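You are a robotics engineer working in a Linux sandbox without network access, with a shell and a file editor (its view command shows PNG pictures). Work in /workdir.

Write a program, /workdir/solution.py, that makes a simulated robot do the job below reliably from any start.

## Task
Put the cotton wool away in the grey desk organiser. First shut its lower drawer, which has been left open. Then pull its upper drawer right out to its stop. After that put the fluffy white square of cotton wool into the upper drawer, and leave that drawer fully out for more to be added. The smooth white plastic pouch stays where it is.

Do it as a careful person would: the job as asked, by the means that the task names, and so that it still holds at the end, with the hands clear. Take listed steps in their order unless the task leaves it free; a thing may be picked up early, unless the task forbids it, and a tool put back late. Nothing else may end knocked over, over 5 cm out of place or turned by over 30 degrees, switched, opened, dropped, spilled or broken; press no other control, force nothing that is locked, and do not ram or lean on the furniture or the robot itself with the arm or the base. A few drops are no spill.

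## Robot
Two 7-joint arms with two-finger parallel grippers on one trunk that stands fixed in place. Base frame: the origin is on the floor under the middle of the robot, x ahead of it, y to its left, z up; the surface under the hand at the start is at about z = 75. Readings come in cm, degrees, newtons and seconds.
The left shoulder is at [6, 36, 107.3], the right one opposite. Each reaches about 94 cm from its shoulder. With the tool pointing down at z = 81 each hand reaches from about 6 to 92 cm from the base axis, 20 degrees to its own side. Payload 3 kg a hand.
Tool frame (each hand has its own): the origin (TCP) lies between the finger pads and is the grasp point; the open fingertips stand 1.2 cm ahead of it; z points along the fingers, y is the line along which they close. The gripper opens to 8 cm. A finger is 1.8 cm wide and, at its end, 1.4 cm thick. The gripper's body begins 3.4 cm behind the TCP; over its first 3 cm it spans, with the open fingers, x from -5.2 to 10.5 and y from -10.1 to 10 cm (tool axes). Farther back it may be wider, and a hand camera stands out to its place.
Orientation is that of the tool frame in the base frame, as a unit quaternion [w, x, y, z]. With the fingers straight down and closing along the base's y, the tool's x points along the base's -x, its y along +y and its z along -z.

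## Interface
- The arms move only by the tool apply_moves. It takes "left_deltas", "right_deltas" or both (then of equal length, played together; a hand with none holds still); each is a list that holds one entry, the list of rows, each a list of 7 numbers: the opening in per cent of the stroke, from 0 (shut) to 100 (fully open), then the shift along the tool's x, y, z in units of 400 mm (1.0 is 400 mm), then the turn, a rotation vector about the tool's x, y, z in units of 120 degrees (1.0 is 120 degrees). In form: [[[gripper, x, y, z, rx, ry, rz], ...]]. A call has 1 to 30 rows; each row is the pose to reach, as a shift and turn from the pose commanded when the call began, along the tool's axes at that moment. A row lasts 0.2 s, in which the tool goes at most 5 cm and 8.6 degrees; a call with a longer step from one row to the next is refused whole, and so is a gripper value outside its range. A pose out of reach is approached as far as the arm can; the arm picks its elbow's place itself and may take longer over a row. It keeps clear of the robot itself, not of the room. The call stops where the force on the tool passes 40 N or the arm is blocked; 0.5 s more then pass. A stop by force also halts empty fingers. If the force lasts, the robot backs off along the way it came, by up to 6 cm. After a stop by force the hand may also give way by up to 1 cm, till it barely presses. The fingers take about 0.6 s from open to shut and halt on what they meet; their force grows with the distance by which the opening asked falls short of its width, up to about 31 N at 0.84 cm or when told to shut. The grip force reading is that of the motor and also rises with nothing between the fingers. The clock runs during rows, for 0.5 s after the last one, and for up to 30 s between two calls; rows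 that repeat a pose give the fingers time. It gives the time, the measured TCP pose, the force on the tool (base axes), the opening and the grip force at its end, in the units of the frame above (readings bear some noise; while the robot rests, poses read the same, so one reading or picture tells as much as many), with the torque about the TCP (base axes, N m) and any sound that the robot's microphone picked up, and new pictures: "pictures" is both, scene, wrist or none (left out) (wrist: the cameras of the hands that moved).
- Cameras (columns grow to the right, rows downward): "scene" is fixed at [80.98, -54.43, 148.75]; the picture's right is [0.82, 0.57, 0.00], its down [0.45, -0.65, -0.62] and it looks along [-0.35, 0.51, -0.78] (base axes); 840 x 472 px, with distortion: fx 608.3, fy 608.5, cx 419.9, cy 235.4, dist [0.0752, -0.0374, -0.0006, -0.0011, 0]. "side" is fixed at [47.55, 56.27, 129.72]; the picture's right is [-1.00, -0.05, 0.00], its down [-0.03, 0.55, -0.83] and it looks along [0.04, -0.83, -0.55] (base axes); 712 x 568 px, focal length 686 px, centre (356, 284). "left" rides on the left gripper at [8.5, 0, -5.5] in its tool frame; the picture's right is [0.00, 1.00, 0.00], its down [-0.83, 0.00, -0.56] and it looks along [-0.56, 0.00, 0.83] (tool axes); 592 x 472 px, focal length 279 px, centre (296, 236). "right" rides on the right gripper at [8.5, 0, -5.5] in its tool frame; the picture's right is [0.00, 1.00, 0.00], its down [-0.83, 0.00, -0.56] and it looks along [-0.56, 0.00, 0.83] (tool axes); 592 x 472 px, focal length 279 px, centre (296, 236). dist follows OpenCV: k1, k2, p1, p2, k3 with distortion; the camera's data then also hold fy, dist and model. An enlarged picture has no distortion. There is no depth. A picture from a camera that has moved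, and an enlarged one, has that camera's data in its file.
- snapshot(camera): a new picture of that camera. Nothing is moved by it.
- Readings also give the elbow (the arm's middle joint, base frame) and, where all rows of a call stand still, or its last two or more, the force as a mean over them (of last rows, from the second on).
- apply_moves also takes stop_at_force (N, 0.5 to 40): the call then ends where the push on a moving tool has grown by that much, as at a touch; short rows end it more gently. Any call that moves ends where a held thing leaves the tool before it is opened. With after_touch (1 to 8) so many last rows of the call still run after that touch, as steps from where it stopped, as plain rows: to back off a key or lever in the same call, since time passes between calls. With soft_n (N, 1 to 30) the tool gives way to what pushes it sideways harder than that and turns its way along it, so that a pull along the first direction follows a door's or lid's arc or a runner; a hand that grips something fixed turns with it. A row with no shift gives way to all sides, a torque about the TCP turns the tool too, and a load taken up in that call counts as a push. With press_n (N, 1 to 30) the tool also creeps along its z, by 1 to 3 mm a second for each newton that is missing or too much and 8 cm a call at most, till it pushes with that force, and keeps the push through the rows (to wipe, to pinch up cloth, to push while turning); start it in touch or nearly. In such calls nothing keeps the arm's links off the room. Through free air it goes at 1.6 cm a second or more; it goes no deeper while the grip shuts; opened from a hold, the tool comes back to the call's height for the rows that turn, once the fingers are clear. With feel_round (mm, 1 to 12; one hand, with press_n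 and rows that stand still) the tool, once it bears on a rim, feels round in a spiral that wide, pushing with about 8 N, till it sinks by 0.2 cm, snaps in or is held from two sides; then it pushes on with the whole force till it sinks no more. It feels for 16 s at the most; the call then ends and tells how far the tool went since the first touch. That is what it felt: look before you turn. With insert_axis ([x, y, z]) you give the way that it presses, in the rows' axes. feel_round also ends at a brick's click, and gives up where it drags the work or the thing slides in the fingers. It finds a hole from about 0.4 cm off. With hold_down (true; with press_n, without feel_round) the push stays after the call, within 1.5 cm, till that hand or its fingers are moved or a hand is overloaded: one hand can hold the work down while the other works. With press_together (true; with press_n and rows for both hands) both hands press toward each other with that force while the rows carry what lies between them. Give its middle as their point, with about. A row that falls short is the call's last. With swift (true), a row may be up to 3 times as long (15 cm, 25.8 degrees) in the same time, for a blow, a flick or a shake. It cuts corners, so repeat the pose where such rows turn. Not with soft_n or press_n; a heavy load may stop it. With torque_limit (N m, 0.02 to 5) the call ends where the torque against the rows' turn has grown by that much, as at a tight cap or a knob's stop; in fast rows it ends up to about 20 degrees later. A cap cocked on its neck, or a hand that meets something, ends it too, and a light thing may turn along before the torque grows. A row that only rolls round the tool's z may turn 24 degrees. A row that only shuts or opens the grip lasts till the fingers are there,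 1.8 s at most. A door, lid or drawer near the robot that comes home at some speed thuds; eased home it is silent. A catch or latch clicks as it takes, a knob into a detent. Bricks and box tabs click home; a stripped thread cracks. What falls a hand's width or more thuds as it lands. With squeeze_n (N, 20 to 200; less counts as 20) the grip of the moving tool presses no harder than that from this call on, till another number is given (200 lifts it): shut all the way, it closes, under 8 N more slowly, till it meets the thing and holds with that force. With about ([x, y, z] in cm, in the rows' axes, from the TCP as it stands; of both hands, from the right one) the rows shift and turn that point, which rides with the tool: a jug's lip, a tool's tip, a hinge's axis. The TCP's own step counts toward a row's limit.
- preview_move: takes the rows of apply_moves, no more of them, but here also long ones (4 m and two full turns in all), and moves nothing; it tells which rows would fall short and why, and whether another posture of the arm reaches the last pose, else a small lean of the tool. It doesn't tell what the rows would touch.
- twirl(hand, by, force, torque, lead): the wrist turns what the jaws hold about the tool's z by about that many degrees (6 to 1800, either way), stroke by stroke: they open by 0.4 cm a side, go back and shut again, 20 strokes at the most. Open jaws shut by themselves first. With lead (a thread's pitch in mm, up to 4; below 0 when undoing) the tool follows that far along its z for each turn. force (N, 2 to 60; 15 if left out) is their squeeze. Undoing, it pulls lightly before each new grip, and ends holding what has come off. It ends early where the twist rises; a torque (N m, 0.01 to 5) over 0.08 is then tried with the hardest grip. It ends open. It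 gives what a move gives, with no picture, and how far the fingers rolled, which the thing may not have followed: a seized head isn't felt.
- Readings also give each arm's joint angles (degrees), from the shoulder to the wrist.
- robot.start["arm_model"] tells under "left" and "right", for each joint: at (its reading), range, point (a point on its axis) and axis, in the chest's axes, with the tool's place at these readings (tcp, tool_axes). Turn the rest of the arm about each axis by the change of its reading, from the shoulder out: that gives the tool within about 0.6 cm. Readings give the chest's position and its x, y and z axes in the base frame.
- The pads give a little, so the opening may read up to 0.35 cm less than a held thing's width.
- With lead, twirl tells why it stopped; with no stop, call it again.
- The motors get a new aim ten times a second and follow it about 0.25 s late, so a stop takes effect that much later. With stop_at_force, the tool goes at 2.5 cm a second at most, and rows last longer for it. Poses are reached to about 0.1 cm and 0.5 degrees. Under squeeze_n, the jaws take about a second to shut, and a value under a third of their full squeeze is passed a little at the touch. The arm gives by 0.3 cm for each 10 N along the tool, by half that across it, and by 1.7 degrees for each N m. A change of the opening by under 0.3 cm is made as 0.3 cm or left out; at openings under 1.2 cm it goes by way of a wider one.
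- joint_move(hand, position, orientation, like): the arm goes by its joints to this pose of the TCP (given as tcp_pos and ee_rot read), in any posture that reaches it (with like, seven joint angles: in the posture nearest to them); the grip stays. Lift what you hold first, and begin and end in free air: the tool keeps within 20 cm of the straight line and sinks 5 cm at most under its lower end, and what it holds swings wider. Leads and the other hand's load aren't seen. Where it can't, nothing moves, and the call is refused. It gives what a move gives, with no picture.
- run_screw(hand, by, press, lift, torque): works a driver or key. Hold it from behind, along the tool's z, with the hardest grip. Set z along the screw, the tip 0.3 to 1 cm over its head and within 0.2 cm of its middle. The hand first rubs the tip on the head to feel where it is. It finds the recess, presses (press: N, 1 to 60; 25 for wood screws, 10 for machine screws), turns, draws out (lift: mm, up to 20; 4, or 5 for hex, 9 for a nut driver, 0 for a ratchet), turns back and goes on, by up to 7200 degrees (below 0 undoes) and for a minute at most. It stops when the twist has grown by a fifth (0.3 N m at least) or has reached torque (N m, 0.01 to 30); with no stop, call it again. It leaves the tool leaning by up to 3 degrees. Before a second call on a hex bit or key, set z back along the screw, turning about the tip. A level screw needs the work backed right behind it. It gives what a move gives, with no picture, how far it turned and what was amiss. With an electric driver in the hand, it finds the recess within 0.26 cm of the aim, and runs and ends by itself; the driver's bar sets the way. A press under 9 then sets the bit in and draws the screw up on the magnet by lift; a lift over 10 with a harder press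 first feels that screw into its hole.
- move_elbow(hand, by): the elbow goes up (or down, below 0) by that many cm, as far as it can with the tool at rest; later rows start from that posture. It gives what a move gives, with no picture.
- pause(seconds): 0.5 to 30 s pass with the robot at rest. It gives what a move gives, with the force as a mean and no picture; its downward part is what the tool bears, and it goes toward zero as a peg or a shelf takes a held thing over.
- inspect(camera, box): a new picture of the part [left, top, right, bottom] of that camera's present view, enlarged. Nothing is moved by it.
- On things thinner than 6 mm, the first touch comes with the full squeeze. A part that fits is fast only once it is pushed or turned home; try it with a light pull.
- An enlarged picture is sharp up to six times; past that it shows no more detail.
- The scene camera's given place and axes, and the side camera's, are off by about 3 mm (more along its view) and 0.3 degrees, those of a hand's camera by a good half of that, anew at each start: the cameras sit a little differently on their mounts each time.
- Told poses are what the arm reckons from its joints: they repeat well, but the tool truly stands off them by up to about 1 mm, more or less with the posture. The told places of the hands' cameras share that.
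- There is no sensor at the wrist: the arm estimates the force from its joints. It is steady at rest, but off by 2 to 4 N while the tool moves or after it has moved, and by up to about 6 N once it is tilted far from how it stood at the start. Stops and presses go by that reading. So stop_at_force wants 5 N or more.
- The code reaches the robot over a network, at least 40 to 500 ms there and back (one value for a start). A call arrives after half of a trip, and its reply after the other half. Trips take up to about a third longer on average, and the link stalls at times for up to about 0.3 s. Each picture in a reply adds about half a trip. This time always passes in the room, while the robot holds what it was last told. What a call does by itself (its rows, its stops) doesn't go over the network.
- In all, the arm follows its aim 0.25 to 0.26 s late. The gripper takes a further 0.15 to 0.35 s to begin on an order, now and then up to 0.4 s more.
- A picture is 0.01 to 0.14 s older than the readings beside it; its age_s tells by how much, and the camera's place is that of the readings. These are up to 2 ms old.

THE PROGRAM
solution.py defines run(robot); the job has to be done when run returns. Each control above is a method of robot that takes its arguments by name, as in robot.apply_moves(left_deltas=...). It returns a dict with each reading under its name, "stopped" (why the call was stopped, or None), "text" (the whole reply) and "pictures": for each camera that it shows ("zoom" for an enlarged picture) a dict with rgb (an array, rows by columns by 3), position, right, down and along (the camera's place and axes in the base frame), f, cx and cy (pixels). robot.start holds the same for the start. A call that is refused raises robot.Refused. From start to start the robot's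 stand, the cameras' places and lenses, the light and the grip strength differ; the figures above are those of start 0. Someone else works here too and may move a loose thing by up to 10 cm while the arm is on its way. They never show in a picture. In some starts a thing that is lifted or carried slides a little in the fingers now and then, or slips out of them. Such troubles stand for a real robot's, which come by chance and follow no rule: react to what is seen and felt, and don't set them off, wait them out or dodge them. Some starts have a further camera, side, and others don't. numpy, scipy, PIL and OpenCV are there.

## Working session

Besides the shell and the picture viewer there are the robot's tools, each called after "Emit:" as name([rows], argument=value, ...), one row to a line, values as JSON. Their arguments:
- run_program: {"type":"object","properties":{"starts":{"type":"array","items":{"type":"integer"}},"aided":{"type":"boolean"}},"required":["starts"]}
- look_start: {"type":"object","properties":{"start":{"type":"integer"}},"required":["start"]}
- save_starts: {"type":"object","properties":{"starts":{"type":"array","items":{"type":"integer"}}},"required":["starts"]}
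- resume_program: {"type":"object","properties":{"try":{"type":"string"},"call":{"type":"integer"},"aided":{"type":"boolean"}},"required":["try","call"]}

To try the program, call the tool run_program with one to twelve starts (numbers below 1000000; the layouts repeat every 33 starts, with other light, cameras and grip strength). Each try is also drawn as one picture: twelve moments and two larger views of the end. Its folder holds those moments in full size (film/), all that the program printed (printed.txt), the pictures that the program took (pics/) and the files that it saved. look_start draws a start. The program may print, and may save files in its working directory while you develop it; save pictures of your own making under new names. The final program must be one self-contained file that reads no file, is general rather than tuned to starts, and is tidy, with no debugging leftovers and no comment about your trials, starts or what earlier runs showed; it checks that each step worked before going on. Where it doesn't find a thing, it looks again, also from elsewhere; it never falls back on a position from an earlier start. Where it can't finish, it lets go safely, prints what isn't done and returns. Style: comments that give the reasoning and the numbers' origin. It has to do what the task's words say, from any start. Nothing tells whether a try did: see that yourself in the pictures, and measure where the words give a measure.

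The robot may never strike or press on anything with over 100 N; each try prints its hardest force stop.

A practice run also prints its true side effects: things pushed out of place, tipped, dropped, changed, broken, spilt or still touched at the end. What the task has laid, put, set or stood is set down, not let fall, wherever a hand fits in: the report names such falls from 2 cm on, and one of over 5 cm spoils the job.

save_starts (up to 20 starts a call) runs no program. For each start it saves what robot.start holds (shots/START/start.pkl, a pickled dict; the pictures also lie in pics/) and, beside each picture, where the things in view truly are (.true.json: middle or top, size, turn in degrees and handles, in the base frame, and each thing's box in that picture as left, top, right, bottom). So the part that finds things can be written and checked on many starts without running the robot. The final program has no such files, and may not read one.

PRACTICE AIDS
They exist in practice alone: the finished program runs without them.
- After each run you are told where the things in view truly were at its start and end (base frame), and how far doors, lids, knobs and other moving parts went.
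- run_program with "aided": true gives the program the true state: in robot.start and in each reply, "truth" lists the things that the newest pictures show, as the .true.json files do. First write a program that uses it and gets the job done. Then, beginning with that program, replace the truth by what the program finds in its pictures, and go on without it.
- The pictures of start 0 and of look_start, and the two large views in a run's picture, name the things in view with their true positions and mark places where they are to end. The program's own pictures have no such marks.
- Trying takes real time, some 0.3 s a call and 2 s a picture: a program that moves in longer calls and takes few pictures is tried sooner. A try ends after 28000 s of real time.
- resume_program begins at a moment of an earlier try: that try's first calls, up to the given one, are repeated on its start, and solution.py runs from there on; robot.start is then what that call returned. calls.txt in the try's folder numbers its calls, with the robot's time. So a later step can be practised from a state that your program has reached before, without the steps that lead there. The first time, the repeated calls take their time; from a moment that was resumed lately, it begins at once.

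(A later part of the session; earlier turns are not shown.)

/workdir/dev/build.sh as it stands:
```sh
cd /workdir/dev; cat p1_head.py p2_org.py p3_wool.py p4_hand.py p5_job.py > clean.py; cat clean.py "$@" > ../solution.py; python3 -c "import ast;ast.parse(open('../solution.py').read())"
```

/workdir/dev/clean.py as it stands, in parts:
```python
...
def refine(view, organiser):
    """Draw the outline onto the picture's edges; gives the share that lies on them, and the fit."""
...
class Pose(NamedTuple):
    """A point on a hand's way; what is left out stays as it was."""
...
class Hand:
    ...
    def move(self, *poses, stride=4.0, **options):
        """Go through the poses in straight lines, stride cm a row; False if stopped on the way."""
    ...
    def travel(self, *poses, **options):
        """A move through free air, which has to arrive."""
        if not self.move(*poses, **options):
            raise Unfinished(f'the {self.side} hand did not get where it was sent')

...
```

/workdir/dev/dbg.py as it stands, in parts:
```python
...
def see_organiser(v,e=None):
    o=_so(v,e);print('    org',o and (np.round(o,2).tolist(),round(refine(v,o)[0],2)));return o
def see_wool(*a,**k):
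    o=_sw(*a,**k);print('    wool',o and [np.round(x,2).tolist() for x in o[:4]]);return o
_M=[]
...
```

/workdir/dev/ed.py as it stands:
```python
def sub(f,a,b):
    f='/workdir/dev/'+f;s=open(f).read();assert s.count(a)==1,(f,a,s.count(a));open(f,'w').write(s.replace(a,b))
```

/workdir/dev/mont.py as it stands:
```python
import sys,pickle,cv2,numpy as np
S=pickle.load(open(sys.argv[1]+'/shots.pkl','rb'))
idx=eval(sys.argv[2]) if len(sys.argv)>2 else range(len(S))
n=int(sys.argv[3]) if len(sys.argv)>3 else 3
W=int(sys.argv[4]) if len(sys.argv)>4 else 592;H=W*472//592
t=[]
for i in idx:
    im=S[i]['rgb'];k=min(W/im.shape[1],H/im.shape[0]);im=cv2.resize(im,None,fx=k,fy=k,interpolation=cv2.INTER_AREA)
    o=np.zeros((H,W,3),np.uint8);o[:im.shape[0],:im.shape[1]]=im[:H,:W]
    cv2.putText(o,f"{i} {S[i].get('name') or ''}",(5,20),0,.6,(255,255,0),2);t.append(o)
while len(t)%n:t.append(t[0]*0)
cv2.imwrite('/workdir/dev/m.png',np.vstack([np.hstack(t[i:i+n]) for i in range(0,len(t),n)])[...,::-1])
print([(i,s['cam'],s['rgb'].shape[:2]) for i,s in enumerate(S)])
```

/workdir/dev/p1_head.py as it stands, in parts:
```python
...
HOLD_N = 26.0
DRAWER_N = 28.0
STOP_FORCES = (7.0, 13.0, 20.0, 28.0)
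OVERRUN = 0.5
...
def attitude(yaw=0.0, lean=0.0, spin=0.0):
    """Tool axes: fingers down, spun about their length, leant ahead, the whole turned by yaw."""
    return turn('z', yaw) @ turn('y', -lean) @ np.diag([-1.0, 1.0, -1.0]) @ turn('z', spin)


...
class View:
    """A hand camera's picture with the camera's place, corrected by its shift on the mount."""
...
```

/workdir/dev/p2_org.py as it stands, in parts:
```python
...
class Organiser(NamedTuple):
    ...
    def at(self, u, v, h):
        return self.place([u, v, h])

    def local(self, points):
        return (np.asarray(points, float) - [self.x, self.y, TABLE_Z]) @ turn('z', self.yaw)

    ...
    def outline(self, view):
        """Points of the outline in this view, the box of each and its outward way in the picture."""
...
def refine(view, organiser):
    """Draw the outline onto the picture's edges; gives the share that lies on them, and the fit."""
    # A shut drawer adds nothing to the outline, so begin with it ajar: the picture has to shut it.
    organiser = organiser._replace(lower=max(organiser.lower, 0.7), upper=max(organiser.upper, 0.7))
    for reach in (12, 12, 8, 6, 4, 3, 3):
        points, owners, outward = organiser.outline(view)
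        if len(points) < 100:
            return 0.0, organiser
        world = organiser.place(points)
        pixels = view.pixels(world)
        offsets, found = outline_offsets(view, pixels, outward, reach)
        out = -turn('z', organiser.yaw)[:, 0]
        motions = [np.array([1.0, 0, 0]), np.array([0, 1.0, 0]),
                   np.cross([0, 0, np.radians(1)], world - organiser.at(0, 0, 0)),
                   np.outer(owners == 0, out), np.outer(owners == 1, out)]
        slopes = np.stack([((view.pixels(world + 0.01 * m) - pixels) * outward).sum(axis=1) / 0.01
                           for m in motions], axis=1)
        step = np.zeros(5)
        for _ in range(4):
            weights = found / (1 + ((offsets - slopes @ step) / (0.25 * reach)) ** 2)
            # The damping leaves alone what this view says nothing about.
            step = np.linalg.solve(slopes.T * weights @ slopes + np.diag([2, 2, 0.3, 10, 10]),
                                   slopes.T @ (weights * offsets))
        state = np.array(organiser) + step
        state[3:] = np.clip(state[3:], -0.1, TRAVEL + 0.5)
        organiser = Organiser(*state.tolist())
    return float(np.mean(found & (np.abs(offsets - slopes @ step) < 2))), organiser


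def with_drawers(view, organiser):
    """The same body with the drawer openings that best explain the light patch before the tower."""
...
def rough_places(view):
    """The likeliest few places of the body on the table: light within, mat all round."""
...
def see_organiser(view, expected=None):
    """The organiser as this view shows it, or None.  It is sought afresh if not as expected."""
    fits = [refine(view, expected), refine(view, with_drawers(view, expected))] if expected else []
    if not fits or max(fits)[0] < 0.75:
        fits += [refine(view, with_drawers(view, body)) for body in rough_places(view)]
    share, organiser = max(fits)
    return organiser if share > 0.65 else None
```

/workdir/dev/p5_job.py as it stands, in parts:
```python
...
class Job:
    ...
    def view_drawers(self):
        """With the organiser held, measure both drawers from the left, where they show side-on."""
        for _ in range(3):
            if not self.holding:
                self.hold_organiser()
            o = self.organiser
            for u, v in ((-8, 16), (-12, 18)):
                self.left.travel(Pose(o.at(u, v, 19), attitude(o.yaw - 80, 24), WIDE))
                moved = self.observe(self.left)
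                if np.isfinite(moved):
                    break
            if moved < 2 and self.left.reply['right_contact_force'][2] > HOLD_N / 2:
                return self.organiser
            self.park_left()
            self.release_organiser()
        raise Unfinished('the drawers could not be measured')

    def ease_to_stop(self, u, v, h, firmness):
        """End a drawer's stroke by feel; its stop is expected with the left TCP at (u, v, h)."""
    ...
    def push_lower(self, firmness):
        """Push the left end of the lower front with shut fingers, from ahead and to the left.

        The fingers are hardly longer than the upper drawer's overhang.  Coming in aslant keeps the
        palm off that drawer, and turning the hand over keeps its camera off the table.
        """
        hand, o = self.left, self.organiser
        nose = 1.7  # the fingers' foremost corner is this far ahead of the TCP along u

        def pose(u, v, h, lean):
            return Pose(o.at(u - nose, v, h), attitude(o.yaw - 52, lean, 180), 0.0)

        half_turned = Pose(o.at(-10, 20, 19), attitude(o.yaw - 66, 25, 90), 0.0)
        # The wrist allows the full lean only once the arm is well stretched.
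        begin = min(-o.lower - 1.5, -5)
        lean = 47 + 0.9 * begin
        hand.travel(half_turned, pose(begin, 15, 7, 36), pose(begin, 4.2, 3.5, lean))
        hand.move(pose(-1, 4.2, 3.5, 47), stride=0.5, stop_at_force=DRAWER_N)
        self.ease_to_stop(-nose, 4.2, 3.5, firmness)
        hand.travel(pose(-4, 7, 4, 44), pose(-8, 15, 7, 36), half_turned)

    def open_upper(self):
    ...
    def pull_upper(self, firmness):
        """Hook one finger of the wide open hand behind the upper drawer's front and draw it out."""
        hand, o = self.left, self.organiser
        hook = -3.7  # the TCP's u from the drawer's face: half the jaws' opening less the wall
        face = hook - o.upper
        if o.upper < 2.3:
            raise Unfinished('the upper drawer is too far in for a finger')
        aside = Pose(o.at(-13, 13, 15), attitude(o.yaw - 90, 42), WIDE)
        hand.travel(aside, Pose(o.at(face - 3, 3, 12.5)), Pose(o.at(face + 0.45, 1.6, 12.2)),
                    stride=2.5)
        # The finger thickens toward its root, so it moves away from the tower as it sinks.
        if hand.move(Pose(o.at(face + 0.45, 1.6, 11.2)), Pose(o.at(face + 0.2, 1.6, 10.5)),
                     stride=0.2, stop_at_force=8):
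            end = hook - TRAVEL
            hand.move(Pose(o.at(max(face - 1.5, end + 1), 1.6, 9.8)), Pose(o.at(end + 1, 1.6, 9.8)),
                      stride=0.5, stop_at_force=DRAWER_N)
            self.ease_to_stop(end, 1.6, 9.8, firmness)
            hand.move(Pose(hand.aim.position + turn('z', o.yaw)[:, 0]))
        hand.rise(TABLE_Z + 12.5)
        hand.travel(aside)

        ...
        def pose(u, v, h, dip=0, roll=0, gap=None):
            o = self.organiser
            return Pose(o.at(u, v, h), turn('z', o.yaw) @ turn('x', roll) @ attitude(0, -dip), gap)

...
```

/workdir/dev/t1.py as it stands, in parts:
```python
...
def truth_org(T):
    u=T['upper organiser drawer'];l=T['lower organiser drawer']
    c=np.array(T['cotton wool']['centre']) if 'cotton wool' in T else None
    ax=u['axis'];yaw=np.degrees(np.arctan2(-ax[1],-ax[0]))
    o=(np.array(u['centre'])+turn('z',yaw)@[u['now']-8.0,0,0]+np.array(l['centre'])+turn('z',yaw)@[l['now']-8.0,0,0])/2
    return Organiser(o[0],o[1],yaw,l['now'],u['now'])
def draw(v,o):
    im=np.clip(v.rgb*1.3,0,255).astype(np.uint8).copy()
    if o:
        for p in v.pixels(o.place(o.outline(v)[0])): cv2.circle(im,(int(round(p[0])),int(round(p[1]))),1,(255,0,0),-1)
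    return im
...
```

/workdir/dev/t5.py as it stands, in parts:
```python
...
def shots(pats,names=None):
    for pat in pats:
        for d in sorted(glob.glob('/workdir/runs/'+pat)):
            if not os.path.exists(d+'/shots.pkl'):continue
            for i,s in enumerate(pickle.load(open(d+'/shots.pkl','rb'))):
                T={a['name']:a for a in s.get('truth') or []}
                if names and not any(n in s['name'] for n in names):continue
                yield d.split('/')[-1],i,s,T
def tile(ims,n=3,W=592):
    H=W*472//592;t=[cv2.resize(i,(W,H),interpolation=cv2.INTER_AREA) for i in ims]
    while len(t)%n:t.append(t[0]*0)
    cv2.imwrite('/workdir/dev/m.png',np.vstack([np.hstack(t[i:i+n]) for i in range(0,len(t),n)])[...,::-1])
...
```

```bash
cd /workdir; for s in 8 4; do sed -n '26,36p' runs/016_start$s/log.txt | cut -c1-200; echo; done;  sed -n '13,52p' runs/016_start11/log.txt | cut -c1-200; cd dev; python3 t5.py '016_start[48]' | grep view_d;  python3 - <<'E'
exec(open('t5.py').read().split("if __name__=='__main__':\n    ims")[0])
ims=[]
for d,i,s,T in shots(['016*'],['view_d']):
    if i in(5,6):
        t=truth_org(T);v=View(s,s['mount']);ims.append(draw(v,t)); print(d,i,refine(v,t),t)
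tile(ims)
E
```

```text
20 46.1 pull_upper<open_upper l [55.86, -14.89, 87.21] F [3.1, -0.7, 1.1] g 7.98  [10, 43, 37, 105, 37, 16, -91]
21 48.8 pull_upper<open_upper l [55.67, -14.86, 85.46] F [3.7, -2.8, 1.5] g 7.98 ('RF', [0.9, -1.4, 26.2]) [10, 45, 38, 105, 37, 14, -92]
22 53.5 pull_upper<open_upper l [46.4, -14.6, 84.81] F [5.1, -1.1, 1.4] g 8.0 ('RF', [1.0, -1.4, 26.4]) [4, 43, 49, 119, 45, 1, -99]
23 58.2 feel<ease_to_stop l [45.43, -14.57, 84.79] F [6.1, -2.2, 2.3] g 8.0 ('RF', [-0.4, -1.8, 26.7]) [3, 44, 51, 121, 45, 0, -99] stopped in row 20 (left hand): FELT
24 59.1 pull_upper<open_upper l [46.37, -14.64, 84.8] F [2.3, -1.7, 1.3] g 7.98  [4, 44, 49, 119, 44, 1, -98]
25 60.3 rise<pull_upper l [46.41, -14.64, 87.49] F [3.0, -1.1, 1.6] g 7.98  [4, 39, 49, 120, 44, 3, -96]
26 62.0 pull_upper<open_upper l [49.44, -3.29, 90.01] F [5.0, -1.3, 2.1] g 7.98  [-18, 30, 59, 131, 48, 12, -105]
27 63.6 view_drawers<open_upper l [54.5, -0.47, 94.0] F [1.3, 0.2, 0.5] g 7.98  [3, 17, 32, 125, 21, 24, -66]
28 shot 6 observe<view_drawers [0.0, 13.0] ([40.5, 0.5, 75.5], 75.7)
    org ([62.06, -16.59, -1.44, 0.15, 12.99], 0.7)
29 67.3 park_left<stow_wool l [48.07, 26.96, 102.92] F [-1.1, -0.6, 0.8] g 7.98  [-8, -18, 19, 143, 7, 53, -13]

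20 44.1 pull_upper<open_upper l [63.26, -19.2, 86.99] F [-0.9, 1.0, -1.3] g 8.02  [16, 56, 31, 79, 21, 32, -82]
21 47.0 pull_upper<open_upper l [63.1, -19.2, 85.33] F [-1.1, 1.6, -0.5] g 8.02 ('RF', [0.7, -1.4, 25.1]) [16, 58, 32, 79, 21, 30, -83]
22 51.4 pull_upper<open_upper l [54.15, -17.96, 84.7] F [2.7, -1.7, -0.6] g 8.02 ('RF', [0.8, -1.5, 25.1]) [12, 49, 38, 101, 28, 17, -88]
23 56.7 feel<ease_to_stop l [52.89, -17.86, 84.65] F [0.2, -0.9, -1.0] g 8.02 ('RF', [-1.3, -1.6, 25.3]) [11, 48, 39, 104, 29, 15, -89] stopped in row 22 (left hand): FELT
24 58.3 pull_upper<open_upper l [53.84, -18.17, 84.63] F [-0.5, -0.2, -1.8] g 8.02  [12, 49, 38, 101, 28, 16, -88]
25 59.4 rise<pull_upper l [53.78, -18.1, 87.49] F [-0.8, 0.4, -0.3] g 8.02  [11, 45, 39, 103, 28, 18, -86]
26 60.7 pull_upper<open_upper l [57.92, -7.41, 89.98] F [-0.4, -0.2, -1.8] g 8.02  [-5, 39, 44, 110, 30, 25, -94]
27 62.0 view_drawers<open_upper l [63.45, -4.96, 94.01] F [0.2, 1.1, -0.2] g 8.02  [11, 32, 24, 101, 13, 35, -66]
28 shot 6 observe<view_drawers [0.0, 13.0] ([49.4, -2.4, 75.5], 75.7)
    org ([69.27, -21.69, -7.2, 0.18, 13.05], 0.69)
29 65.5 park_left<stow_wool l [47.99, 26.87, 102.85] F [0.5, 1.5, 0.8] g 8.02  [1, -17, 10, 144, 4, 53, -11]

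9 10.7 hold_organiser<view_drawers r [86.45, -20.02, 87.99] F [2.1, 0.2, 3.7] g 0.0  [2, 63, 18, 50, -19, 60, -78]
10 13.7 feel<hold_organiser r [86.4, -20.03, 86.54] F [3.2, -1.3, 3.3] g 0.0  [2, 65, 18, 50, -19, 59, -78] stopped in row 11 (right hand): FELT
11 15.2 hold_organiser<view_drawers r [86.43, -20.01, 86.43] F [-3.5, -1.6, 24.9] g 0.0  [2, 65, 17, 50, -19, 58, -78]
12 18.8 view_drawers<shut_lower l [65.44, -4.15, 93.87] F [2.7, 0.1, 0.3] g 8.0  [28, 30, 4, 100, 25, 33, -61]
13 shot 4 observe<view_drawers [9.0, 3.0] ([52.0, -4.5, 75.5], 75.7)
    org ([75.49, -19.14, 5.67, 9.17, 3.14], 0.85)
14 24.6 push_lower<shut_lower l [62.52, -16.17, 78.3] F [1.9, -0.4, -1.7] g 0.0  [36, 56, 4, 93, -12, -5, -175]
15 29.3 push_lower<shut_lower l [72.42, -15.26, 78.52] F [-0.3, -2.6, -2.5] g 0.0 ('RF', [0.7, -0.3, 24.9]) [25, 70, 14, 71, -18, -6, -181]
16 33.4 feel<ease_to_stop l [73.32, -15.17, 78.54] F [-1.2, -1.6, -2.8] g 0.0 ('RF', [3.1, -0.3, 24.3]) [24, 71, 15, 69, -19, -5, -182] stopped in row 17 (left hand): FELT
17 37.0 push_lower<shut_lower l [63.64, -0.2, 93.98] F [2.1, -0.4, 0.1] g 0.0  [13, 25, 19, 113, 12, 21, -132]
18 39.7 view_drawers<shut_lower l [65.98, -3.93, 94.04] F [2.8, -0.2, -0.6] g 8.0  [28, 31, 4, 99, 25, 33, -62]
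19 shot 5 observe<view_drawers [0.0, 3.0] ([52.0, -4.5, 75.5], 75.7)
    org ([75.61, -19.06, 5.56, 0.19, 3.06], 0.87)
20 42.9 pull_upper<open_upper l [69.17, -18.05, 87.22] F [3.2, 0.3, 0.4] g 8.0  [26, 57, 16, 70, 37, 30, -81]
21 45.5 pull_upper<open_upper l [68.96, -18.05, 85.46] F [3.7, 0.2, 0.9] g 8.0 ('RF', [2.6, -0.6, 25.7]) [26, 59, 17, 70, 37, 29, -82]
22 50.0 pull_upper<open_upper l [59.88, -18.92, 84.83] F [3.1, -1.0, -0.9] g 8.0 ('RF', [2.5, -1.0, 25.6]) [25, 49, 23, 90, 46, 17, -89]
23 54.8 feel<ease_to_stop l [58.79, -18.96, 84.8] F [6.9, -0.7, -1.9] g 8.0 ('RF', [1.6, -0.9, 26.1]) [25, 48, 24, 92, 46, 15, -90] stopped in row 21 (left hand): FELT
24 55.8 pull_upper<open_upper l [59.76, -18.97, 84.77] F [3.7, -0.7, -0.1] g 8.0  [25, 49, 23, 91, 45, 16, -89]
25 56.9 rise<pull_upper l [59.84, -18.91, 87.47] F [2.4, 0.2, -0.6] g 8.0  [25, 46, 22, 92, 45, 18, -87]
26 58.4 pull_upper<open_upper l [61.37, -7.47, 89.95] F [3.2, 0.1, -1.8] g 8.0  [10, 35, 28, 106, 50, 22, -97]
27 60.4 view_drawers<open_upper l [66.01, -3.96, 93.9] F [2.8, 0.4, 0.6] g 8.0  [26, 31, 5, 99, 24, 33, -61]
28 shot 6 observe<view_drawers [0.0, 13.0] ([52.0, -4.5, 75.5], 75.7)
    org ([75.63, -19.07, 5.58, 0.18, 3.96], 0.71)
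29 63.9 pull_upper<open_upper l [68.17, -18.19, 87.13] F [3.1, 0.8, 0.1] g 8.0  [26, 56, 17, 73, 37, 29, -80]
30 66.5 pull_upper<open_upper l [68.14, -18.15, 85.62] F [5.8, 1.0, 2.1] g 7.93 ('RF', [2.8, -1.0, 25.5]) [26, 57, 18, 72, 37, 28, -81]
31 68.9 pull_upper<open_upper l [66.95, -17.77, 85.67] F [10.4, -0.9, 0.4] g 7.86 ('RF', [-12.2, -0.7, 24.8]) [25, 55, 19, 78, 39, 23, -83] stopped in row 8 (left hand): FELT
32 73.1 feel<ease_to_stop l [66.78, -17.59, 85.77] F [11.0, -2.4, -0.7] g 7.85 ('RF', [-12.7, -1.0, 24.1]) [25, 54, 20, 79, 39, 20, -83] stopped in row 18 (left hand): FELT
33 76.5 feel<ease_to_stop l [66.53, -17.49, 85.67] F [2.6, -0.8, -0.1] g 8.0 ('RF', [1.2, -1.8, 6.1]) [24, 54, 20, 81, 40, 19, -84] stops so far: 1, the hardest at 40 N stopped in row 15 (right hand):
34 83.2 feel<ease_to_stop l [64.8, -17.82, 85.68] F [10.8, -1.3, 0.4] g 7.83 ('RF', [-6.9, -0.7, 10.0]) [24, 52, 22, 85, 41, 16, -85] stops so far: 1, the hardest at 40 N
35 89.9 feel<ease_to_stop l [63.13, -18.06, 85.66] F [19.4, -0.1, 1.8] g 7.7 ('RF', [-11.7, -3.4, 11.0]) [24, 51, 24, 88, 42, 13, -86] stops so far: 1, the hardest at 40 N
36 96.5 feel<ease_to_stop l [60.28, -18.75, 85.09] F [1.7, -0.7, -0.2] g 8.0 ('RF', [-1.3, -0.8, 8.9]) [23, 50, 26, 92, 43, 10, -87] stops so far: 1, the hardest at 40 N
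37 103.2 feel<ease_to_stop l [58.28, -19.19, 84.94] F [3.4, 0.2, -0.1] g 8.0 ('RF', [-1.3, -0.7, 9.1]) [23, 49, 28, 95, 44, 7, -88] stops so far: 1, the hardest at 40 N
38 104.8 pull_upper<open_upper l [59.3, -19.06, 84.97] F [1.9, -0.5, -0.9] g 8.0  [23, 49, 27, 93, 44, 9, -87] stops so far: 1, the hardest at 40 N
39 105.9 rise<pull_upper l [59.25, -19.09, 87.64] F [3.5, -0.6, -0.3] g 8.0  [24, 46, 26, 95, 43, 10, -85] stops so far: 1, the hardest at 40 N
40 107.3 pull_upper<open_upper l [61.35, -7.46, 90.13] F [2.5, -0.3, -0.3] g 8.0  [8, 35, 30, 107, 47, 21, -96] stops so far: 1, the hardest at 40 N
41 108.8 view_drawers<open_upper l [66.13, -3.91, 94.12] F [2.4, -0.3, -0.8] g 8.0  [25, 31, 7, 99, 22, 33, -60] stops so far: 1, the hardest at 40 N
42 shot 7 observe<view_drawers [0.0, 13.0] ([52.0, -4.5, 75.5], 75.7)
    org None
43 110.5 view_drawers<open_upper l [61.84, -2.32, 94.15] F [1.2, -1.3, -0.4] g 8.0  [24, 24, 9, 110, 25, 29, -62] stops so far: 1, the hardest at 40 N
44 shot 8 observe<view_drawers [-0.0, 13.0] ([52.0, -4.5, 75.5], 75.7)
016_start4 4 view_drawe 176 (9.0, 3.0) [-0.04  0.02 -0.41  0.05  0.05] 0.89
016_start4 5 view_drawe 144 (-0.0, 3.0) [-0.03 -0.02 -0.18  0.18  0.03] 0.89
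016_start4 6 view_drawe 187 (0.0, 13.0) [ 0.01  0.03 -0.29  0.18  0.05] 0.69
016_start8 4 view_drawe 181 (9.0, 3.0) [-0.08  0.07  0.13  0.01  0.  ] 0.84
016_start8 5 view_drawe 144 (0.0, 2.98) [-0.02  0.15 -0.34  0.17  0.  ] 0.88
016_start8 6 view_drawe 184 (0.0, 13.0) [-0.04  0.13 -0.3   0.15 -0.01] 0.7
016_start11 5 (0.8703703703703703, Organiser(x=75.61002297483263, y=-19.060900388203756, yaw=5.564765023708044, lower=0.18836866457624393, upper=3.0566336516434753)) Organiser(x=np.float64(75.626166147519), y=np.float64(-19.132645046723287), yaw=np.float64(5.142764557884242), lower=0.0, upper=3.0)
016_start11 6 (0.71, Organiser(x=75.62917447132543, y=-19.027432013788708, yaw=5.343363695935255, lower=0.18864776590759946, upper=13.11569712062545)) Organiser(x=np.float64(75.55603834173516), y=np.float64(-19.134456549243836), yaw=np.float64(5.142764557884242), lower=0.0, upper=13.0)
016_start4 5 (0.89375, Organiser(x=69.3646321957233, y=-21.736674661422587, yaw=-7.0908161954795945, lower=0.1844859920662624, upper=3.032833494298861)) Organiser(x=np.float64(69.39723041678091), y=np.float64(-21.717846111124956), yaw=np.float64(-6.911227119024681), lower=-0.0, upper=3.0)
016_start4 6 (0.6945812807881774, Organiser(x=69.26609609519853, y=-21.68880557833046, yaw=-7.202535500829154, lower=0.17733443794696196, upper=13.054774803813123)) Organiser(x=np.float64(69.26089932694944), y=np.float64(-21.719502948721146), yaw=np.float64(-6.911227119024681), lower=0.0, upper=13.0)
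016_start8 5 (0.8834355828220859, Organiser(x=62.075133818528414, y=-16.56889554961156, yaw=-1.4870244427049817, lower=0.1672329547793505, upper=2.984904350458033)) Organiser(x=np.float64(62.09130160953015), y=np.float64(-16.7198260321906), yaw=np.float64(-1.1457628381751035), lower=0.0, upper=2.98)
016_start8 6 (0.705, Organiser(x=62.063919069464944, y=-16.585600737986884, yaw=-1.4440072664964825, lower=0.15402315991735166, upper=12.986356199092608)) Organiser(x=np.float64(62.10029991002999), y=np.float64(-16.720005998200598), yaw=np.float64(-1.1457628381751035), lower=0.0, upper=13.0)
```

View /workdir/dev/m.png

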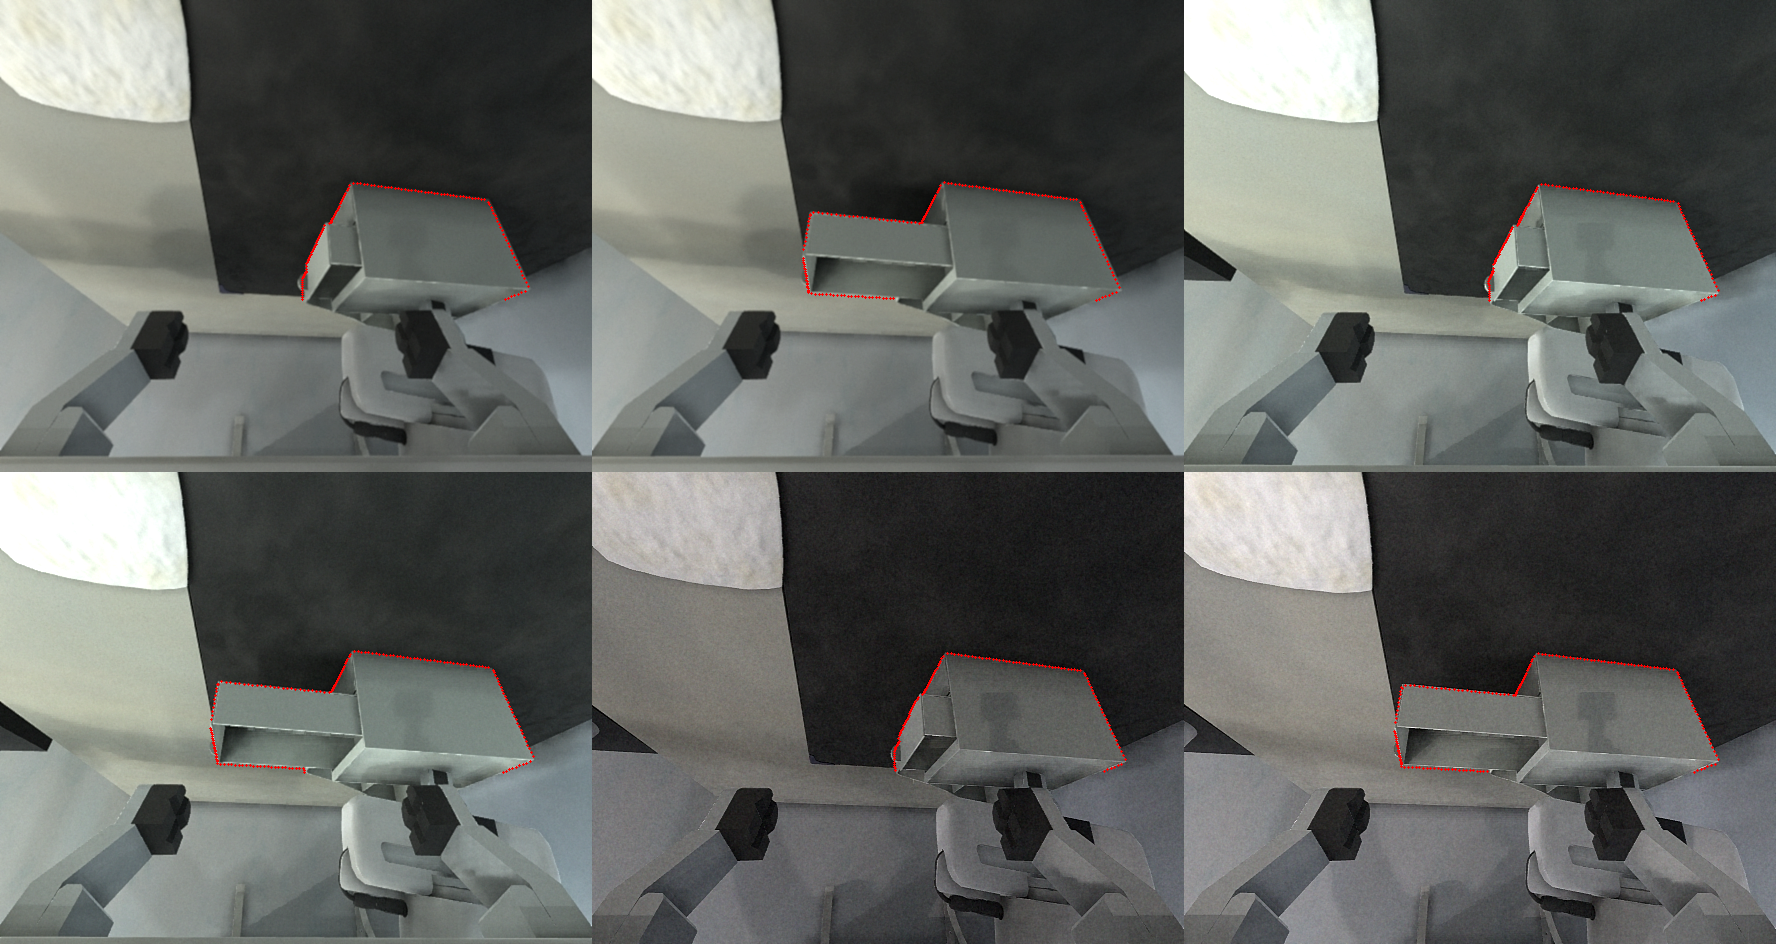

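```bash
cd /workdir/dev; python3 - <<'E'
from ed import sub
sub('p2_org.py',"""    if not fits or max(fits)[0] < 0.75:
        fits += [refine(view, with_drawers(view, body)) for body in rough_places(view)]
    share, organiser = max(fits)
    return organiser if share > 0.65 else None
""","""    if not fits or max(fits)[0] < 80:
        fits += [refine(view, with_drawers(view, body)) for body in rough_places(view)]
    # A true fit has some 180 points, nine in ten of them on an edge, and so scores about 140.
    score, organiser = max(fits)
    return organiser if score >= 80 else None
""")
sub('p2_org.py','''"""Draw the outline onto the picture's edges; gives the share that lies on them, and the fit."""''','''"""Draw the outline onto the picture's edges.  Its score: points on an edge less the others."""''')
sub('p2_org.py',"return float(np.mean(found & (np.abs(offsets - slopes @ step) < 2))), organiser","return 2 * np.sum(found & (np.abs(offsets - slopes @ step) < 2)) - len(points), organiser")
sub('p2_org.py',"return 0.0, organiser","return 0, organiser")
sub('dbg.py',"round(refine(v,o)[0],2)","int(refine(v,o)[0]),len(o.outline(v)[0])")
sub('dbg.py',"[np.round(x,2).tolist() for x in o[:4]]","[np.round(np.array(x,float),2).tolist() for x in o[:4]]")
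sub('p5_job.py',"((-8, 16), (-12, 18))","((-max(8, o.upper - 1), 12), (-12, 17))")
sub('p5_job.py',"o.at(u, v, 19), attitude(o.yaw - 80, 24)","o.at(u, v, 22), attitude(o.yaw - 80, 10)")
sub('p5_job.py',"""            hand.move(Pose(o.at(max(face - 1.5, end + 1), 1.6, 9.8)), Pose(o.at(end + 1, 1.6, 9.8)),
                      stride=0.5, stop_at_force=DRAWER_N)
            self.ease_to_stop(end, 1.6, 9.8, firmness)
""","""            if hand.move(Pose(o.at(max(face - 1.5, end + 1), 1.6, 9.8)), Pose(o.at(end + 1, 1.6, 9.8)),
                         stride=0.5, stop_at_force=STOP_FORCES[firmness + 1]):
                self.ease_to_stop(end, 1.6, 9.8, firmness)
            self.organiser = o._replace(upper=hook - o.local(hand.position)[0])
""")
sub('p5_job.py',"""        hand.move(pose(-1, 4.2, 3.5, 47), stride=0.5, stop_at_force=DRAWER_N)
        self.ease_to_stop(-nose, 4.2, 3.5, firmness)
        hand.travel(pose(-4, 7, 4, 44), pose(-8, 15, 7, 36), half_turned)
""","""        if hand.move(pose(-1, 4.2, 3.5, 47), stride=0.5, stop_at_force=STOP_FORCES[firmness + 1]):
            self.ease_to_stop(-nose, 4.2, 3.5, firmness)
        face = o.local(hand.position)[0] + nose
        self.organiser = o._replace(lower=-face)
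        hand.travel(pose(face - 4, 7, 4, 44 + 0.9 * face), pose(-8, 15, 7, 36), half_turned)
""")
sub('p1_head.py',"DRAWER_N = 28.0\n","")
E
sh build.sh dbg.py
```

```text
(no output)
```

Emit:
run_program(starts=[11,13,5,1], aided=true)

```text
start 11: the program ran to its end; ended at 122 s after 66 calls; force stops 0; side effects: none; picture: runs/017_start11/film.png
truly, at the start (base frame, cm): lower organiser drawer middle [74.3, -19.3, 76.7], slid to 9.0 (shut 0.0, open 13.0); upper organiser drawer middle [80.3, -18.7, 81.7], slid to 3.0 (shut 0.0, open 13.0); cotton wool middle [52.0, -4.5, 75.5], its own corners [[45.3, 1.3, 75.2], [46.6, -11.7, 75.3], [58.9, -10.5, 75.2], [57.5, 2.7, 75.2]], 100% lying open; upper organiser drawer inside top [80.4, -18.7, 80.6], turned -84.0 degrees; desk organiser middle [84.4, -26.5, 80.5], turned -84.0 degrees; clear tape middle [68.1, 10.6, 75.9]; white plastic pouch middle [67.5, 17.2, 75.6]
truly, at the end (base frame, cm): lower organiser drawer middle [83.3, -18.4, 76.7], slid to 0.0 (shut 0.0, open 13.0); upper organiser drawer middle [70.4, -19.7, 81.7], slid to 13.0 (shut 0.0, open 13.0); cotton wool middle [69.6, -19.9, 81.8], its own corners [[63.2, -17.2, 80.9], [63.5, -19.1, 80.9], [75.7, -17.9, 80.8], [75.3, -15.7, 80.9]], 56% lying open; upper organiser drawer inside top [70.4, -19.7, 80.6], turned -84.0 degrees; desk organiser middle [84.4, -26.5, 80.5], turned -84.0 degrees; white plastic pouch middle [67.5, 17.2, 75.6]; clear tape middle [68.1, 10.6, 75.9]
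truly, parts that move: lower organiser drawer slides from 0 (shut) to 130 (open) mm: 90 at the start, -0 to 90 on the way, 0 at the end; upper organiser drawer slides from 0 (shut) to 130 (open) mm: 30 at the start, 30 to 130 on the way, 130 at the end

start 13: the program ran to its end; ended at 114 s after 66 calls; force stops 0; side effects: none; picture: runs/017_start13/film.png
truly, at the start (base frame, cm): lower organiser drawer middle [62.0, -13.9, 76.7], slid to 9.0 (shut 0.0, open 13.0); upper organiser drawer middle [68.0, -14.1, 81.7], slid to 3.0 (shut 0.0, open 13.0); cotton wool middle [41.9, 3.7, 75.5], its own corners [[36.0, 10.4, 75.2], [35.6, -2.6, 75.3], [47.9, -3.1, 75.2], [48.2, 10.1, 75.2]], 100% lying open; clear tape middle [59.9, 16.6, 75.9]; white plastic pouch middle [60.2, 23.2, 75.6]; desk organiser middle [71.1, -22.4, 80.5], turned -92.0 degrees
truly, at the end (base frame, cm): lower organiser drawer middle [71.0, -14.1, 76.7], slid to 0.0 (shut 0.0, open 13.0); upper organiser drawer middle [58.0, -13.7, 81.7], slid to 13.0 (shut 0.0, open 13.0); cotton wool middle [57.1, -14.0, 81.8], its own corners [[51.2, -10.0, 80.8], [50.9, -13.4, 81.0], [63.2, -13.2, 80.9], [63.1, -10.1, 80.8]], 61% lying open; upper organiser drawer inside top [58.1, -13.7, 80.6], turned -92.0 degrees; desk organiser middle [71.1, -22.3, 80.5], turned -92.0 degrees; white plastic pouch middle [60.2, 23.2, 75.6]; clear tape middle [59.9, 16.6, 75.9]
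truly, parts that move: lower organiser drawer slides from 0 (shut) to 130 (open) mm: 90 at the start, -0 to 90 on the way, 0 at the end; upper organiser drawer slides from 0 (shut) to 130 (open) mm: 30 at the start, 30 to 130 on the way, 130 at the end

start 5: the program ran to its end; ended at 120 s after 66 calls; force stops 0; side effects: none; picture: runs/017_start5/film.png
truly, at the start (base frame, cm): lower organiser drawer middle [75.2, -14.9, 76.7], slid to 9.0 (shut 0.0, open 13.0); upper organiser drawer middle [81.2, -15.1, 81.7], slid to 3.0 (shut 0.0, open 13.0); cotton wool middle [55.2, 2.8, 75.5], its own corners [[49.3, 9.5, 75.2], [48.8, -3.5, 75.3], [61.1, -4.0, 75.2], [61.5, 9.2, 75.2]], 100% lying open; upper organiser drawer inside top [81.3, -15.1, 80.6], turned -92.0 degrees; clear tape middle [73.2, 15.6, 75.9]; white plastic pouch middle [73.5, 22.3, 75.6]
truly, at the end (base frame, cm): lower organiser drawer middle [84.2, -15.1, 76.7], slid to 0.0 (shut 0.0, open 13.0); upper organiser drawer middle [71.3, -14.6, 81.7], slid to 13.0 (shut 0.0, open 13.0); cotton wool middle [70.4, -14.9, 81.8], its own corners [[64.4, -11.0, 80.9], [64.2, -13.9, 81.0], [76.5, -13.8, 80.9], [76.5, -11.1, 80.8]], 60% lying open; upper organiser drawer inside top [71.3, -14.6, 80.6], turned -92.0 degrees; desk organiser middle [84.3, -23.2, 80.5], turned -92.0 degrees; white plastic pouch middle [73.5, 22.3, 75.6]; clear tape middle [73.2, 15.6, 75.9]
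truly, parts that move: lower organiser drawer slides from 0 (shut) to 130 (open) mm: 90 at the start, -0 to 90 on the way, 0 at the end; upper organiser drawer slides from 0 (shut) to 130 (open) mm: 30 at the start, 30 to 130 on the way, 130 at the end
16 33.2 feel<ease_to_stop l [74.89, -10. eel<ease_to_stop l [74.89, -10.43, 78.6] F [-1.9, 0.8, -1.3] g 0.0 ('RF', [3.2, -1.2, 22.8]) [4, 77, 37, 70, -47, 1, -185] heard: thud stopped in row 17 (left hand): FELT
30 66.4 rise<release_organiser r [86.99,  -1.8] g 0.0  [13, 68, 0, 27, -2, 75, -74] right hand out of reach, approached as far as the arm can: row 5 (row 5: the arm is stretched; short by 1.3 cm and 0.0 degrees)

start 1: the program ran to its end; ended at 121 s after 66 calls; force stops 0; side effects: none; picture: runs/017_start1/film.png
truly, at the start (base frame, cm): lower organiser drawer middle [63.7, -16.3, 76.7], slid to 9.0 (shut 0.0, open 13.0); upper organiser drawer middle [69.7, -16.6, 81.7], slid to 3.0 (shut 0.0, open 13.0); cotton wool middle [43.9, 1.8, 75.5], its own corners [[38.2, 8.5, 75.2], [37.5, -4.5, 75.3], [49.8, -5.2, 75.2], [50.4, 8.0, 75.2]], 100% lying open; upper organiser drawer inside top [69.8, -16.6, 80.6], turned -93.0 degrees; clear tape middle [62.2, 14.2, 75.9]; white plastic pouch middle [62.6, 20.9, 75.6]; desk organiser middle [72.6, -24.9, 80.5], turned -93.0 degrees
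truly, at the end (base frame, cm): lower organiser drawer middle [72.7, -16.7, 76.7], slid to 0.0 (shut 0.0, open 13.0); upper organiser drawer middle [59.7, -16.0, 81.7], slid to 13.0 (shut 0.0, open 13.0); cotton wool middle [58.9, -16.3, 81.8], its own corners [[53.0, -12.5, 80.9], [52.6, -15.0, 81.0], [65.0, -15.0, 80.9], [65.1, -12.8, 80.8]], 57% lying open; upper organiser drawer inside top [59.8, -16.0, 80.6], turned -93.0 degrees; desk organiser middle [72.6, -24.8, 80.5], turned -93.0 degrees; white plastic pouch middle [62.6, 20.9, 75.6]; clear tape middle [62.2, 14.2, 75.9]
truly, parts that move: lower organiser drawer slides from 0 (shut) to 130 (open) mm: 90 at the start, -0 to 90 on the way, 0 at the end; upper organiser drawer slides from 0 (shut) to 130 (open) mm: 30 at the start, 30 to 130 on the way, 130 at the end
16 33.9 feel<ease_to_stop l [63.34, -11. ease_to_stop l [63.34, -11.88, 78.32] F [-2.2, 4.8, -0.7] g 0.0 ('RF', [2.7, -0.3, 24.8]) [19, 58, 17, 98, -24, -18, -185] heard: thud stopped in row 22 (left hand): FELT
```

```bash
cd /workdir; sed -n '34,100p' runs/017_start13/log.txt | cut -c1-170; python3 dev/mont.py runs/017_start13 "range(6,17)" 4 480
```

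```text
28 shot 6 observe<view_drawers [0.0, 13.0] ([41.9, 3.7, 75.5], 75.7)
    org ([63.23, -13.59, -2.0, 0.16, 13.01], 153, 179)
29 61.0 park_left<stow_wool l [48.02, 26.91, 102.96] F [-0.2, -0.6, -1.0] g 7.97  [-9, -18, 21, 143, 8, 53, -14]
30 62.8 rise<release_organiser r [73.91, -16.03, 97.36] F [0.6, -0.1, 0.7] g 0.0  [0, 30, 19, 93, -15, 50, -62]
31 65.8 find_organiser<stow_wool r [60.2, -16.53, 100.9] F [-0.4, -1.4, 0.3] g 8.01  [9, 8, 10, 117, -2, 54, 23]
32 shot 7 observe<find_organiser [0.0, 13.0] ([41.9, 3.7, 75.5], 75.7)
    org ([63.02, -13.68, -1.41, 0.7, 13.04], 130, 172)
33 68.3 find_wool<pick_wool r [48.11, -2.02, 104.0] F [-0.8, -0.6, 0.8] g 5.59  [18, 5, 19, 115, 4, 67, 35]
34 shot 8 find_wool<pick_wool [0.0, 13.0] ([41.9, 3.7, 75.5], 75.7)
    wool [[41.87, 3.74], -1.86, [13.74, 14.87], 1.0]
35 70.0 rise<find_wool r [48.02, -2.02, 104.01] F [0.0, -1.0, -0.2] g 5.59  [18, 5, 19, 115, 4, 67, 35]
36 71.4 find_wool<pick_wool r [41.86, 3.74, 90.95] F [0.6, -0.9, 0.8] g 5.59  [26, 12, 21, 129, -7, 38, 55]
37 shot 9 find_wool<pick_wool [0.0, 13.0] ([41.9, 3.7, 75.5], 75.7)
    wool [[41.83, 3.87], -1.81, [13.77, 14.95], 1.0]
38 73.4 pick_wool<stow_wool r [41.83, 3.81, 77.78] F [-1.5, -0.8, -0.1] g 5.59  [32, 30, 14, 128, -17, 23, 62]
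39 75.2 feel<pick_wool r [41.87, 3.81, 77.05] F [-0.8, -0.2, 2.4] g 5.59  [32, 31, 13, 127, -17, 22, 62] stopped in row 6 (right hand): FELT
40 shot 10 pick_wool<stow_wool [0.0, 13.0] ([41.9, 3.7, 75.5], 75.7)
41 78.3 pick_wool<stow_wool r [41.8, 3.85, 77.07] F [-0.4, -0.3, 3.2] g 0.61  [32, 31, 13, 127, -17, 22, 62]
42 80.6 pick_wool<stow_wool r [41.74, 3.9, 93.88] F [0.0, -1.3, -1.1] g 0.59  [27, 9, 21, 129, -4, 42, 53]
43 shot 11 pick_wool<stow_wool [0.0, 13.0] ([41.8, 3.8, 90.9], 94.3)
44 83.8 lay_wool<stow_wool r [56.22, -13.36, 94.01] F [0.0, -1.0, -0.1] g 0.59  [11, 14, 12, 118, 1, 56, 24]
45 shot 12 lay_wool<stow_wool [0.0, 13.0] ([55.9, -13.5, 90.9], 94.6)
46 86.5 lay_wool<stow_wool r [56.85, -13.48, 88.08] F [0.3, -1.8, -0.7] g 0.59  [14, 17, 9, 126, -5, 36, 28]
47 shot 13 lay_wool<stow_wool [0.0, 13.0] ([56.8, -13.6, 85.1], 88.4)
48 89.6 lay_wool<stow_wool r [56.82, -14.0, 84.08] F [-0.4, -1.1, 0.9] g 0.58  [-2, 23, 23, 130, 19, 22, 2]
49 shot 14 lay_wool<stow_wool [0.0, 13.0] ([56.9, -13.2, 82.4], 85.5)
50 91.8 lay_wool<stow_wool r [56.84, -13.47, 86.61] F [0.7, -1.0, 0.7] g 4.17  [16, 19, 7, 126, -4, 34, 28]
51 92.9 lay_wool<stow_wool r [56.83, -13.45, 86.6] F [0.3, -0.8, 0.7] g 7.97  [16, 19, 7, 126, -4, 34, 28]
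52 93.9 rise<lay_wool r [56.77, -13.4, 91.01] F [-0.3, -0.6, 0.0] g 7.97  [15, 14, 8, 125, -3, 40, 27]
53 shot 15 lay_wool<stow_wool [0.0, 13.0] ([56.9, -13.5, 82.7], 85.5)
54 96.5 pat_wool<stow_wool r [60.58, -14.32, 91.08] F [-0.2, -1.0, 0.2] g 0.0  [14, 18, 7, 118, -3, 42, 25]
55 98.1 pat_wool<stow_wool r [60.58, -14.3, 86.58] F [1.3, -1.1, 1.2] g 0.0  [15, 23, 6, 119, -4, 37, 26]
56 100.0 feel<pat_wool r [60.63, -14.36, 83.45] F [-1.2, -1.0, 2.3] g 0.0  [15, 27, 6, 119, -5, 33, 26]
57 101.2 rise<pat_wool r [60.51, -14.32, 88.54] F [0.2, -0.8, -0.5] g 0.0  [14, 21, 7, 119, -4, 39, 26]
58 103.4 pat_wool<stow_wool r [52.53, -14.15, 86.57] F [-1.2, -1.6, 0.0] g 0.0  [16, 14, 8, 134, -4, 31, 29]
59 105.4 feel<pat_wool r [52.63, -14.17, 83.39] F [-1.2, -0.6, 0.5] g 0.0  [17, 18, 7, 134, -5, 27, 30]
60 106.6 rise<pat_wool r [52.55, -14.18, 88.55] F [0.0, -1.2, -0.8] g 0.0  [16, 11, 8, 134, -3, 33, 29]
61 108.2 pat_wool<stow_wool r [56.59, -14.22, 86.57] F [-0.1, -0.3, 0.9] g 0.0  [15, 19, 7, 127, -4, 34, 27]
62 110.2 feel<pat_wool r [56.6, -14.21, 83.42] F [-0.4, -1.2, 1.2] g 0.0  [16, 23, 6, 126, -5, 30, 28]
63 111.3 rise<pat_wool r [56.55, -14.29, 88.56] F [0.8, -0.8, -1.3] g 0.0  [15, 16, 7, 127, -4, 36, 27]
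64 112.5 rise<stow_wool r [56.52, -14.19, 95.06] F [-0.1, -0.8, -1.0] g 0.0  [15, 9, 8, 125, -2, 44, 26]
65 113.5 find_organiser<stow_wool r [59.9, -16.46, 101.13] F [-0.4, -0.6, -0.8] g 7.96  [13, 7, 7, 117, -1, 54, 22]
66 shot 16 observe<find_organiser [0.0, 13.0] ([57.1, -14.0, 81.8], 83.5)
    org ([63.08, -13.67, -1.45, 0.7, 13.07], 131, 173)
[(0, 'left', (472, 592)), (1, 'right', (472, 592)), (2, 'right', (472, 592)), (3, 'right', (472, 592)), (4, 'left', (472, 592)), (5, 'left', (472, 592)), (6, 'left', (472, 592)), (7, 'right', (472, 592)), (8, 'right', (472, 592)), (9, 'right', (472, 592)), (10, 'right', (472, 592)), (11, 'right', (472, 592)), (12, 'right', (472, 592)), (13, 'right', (472, 592)), (14, 'right', (472, 592)), (15, 'right', (472, 592)), (16, 'right', (472, 592))]
```

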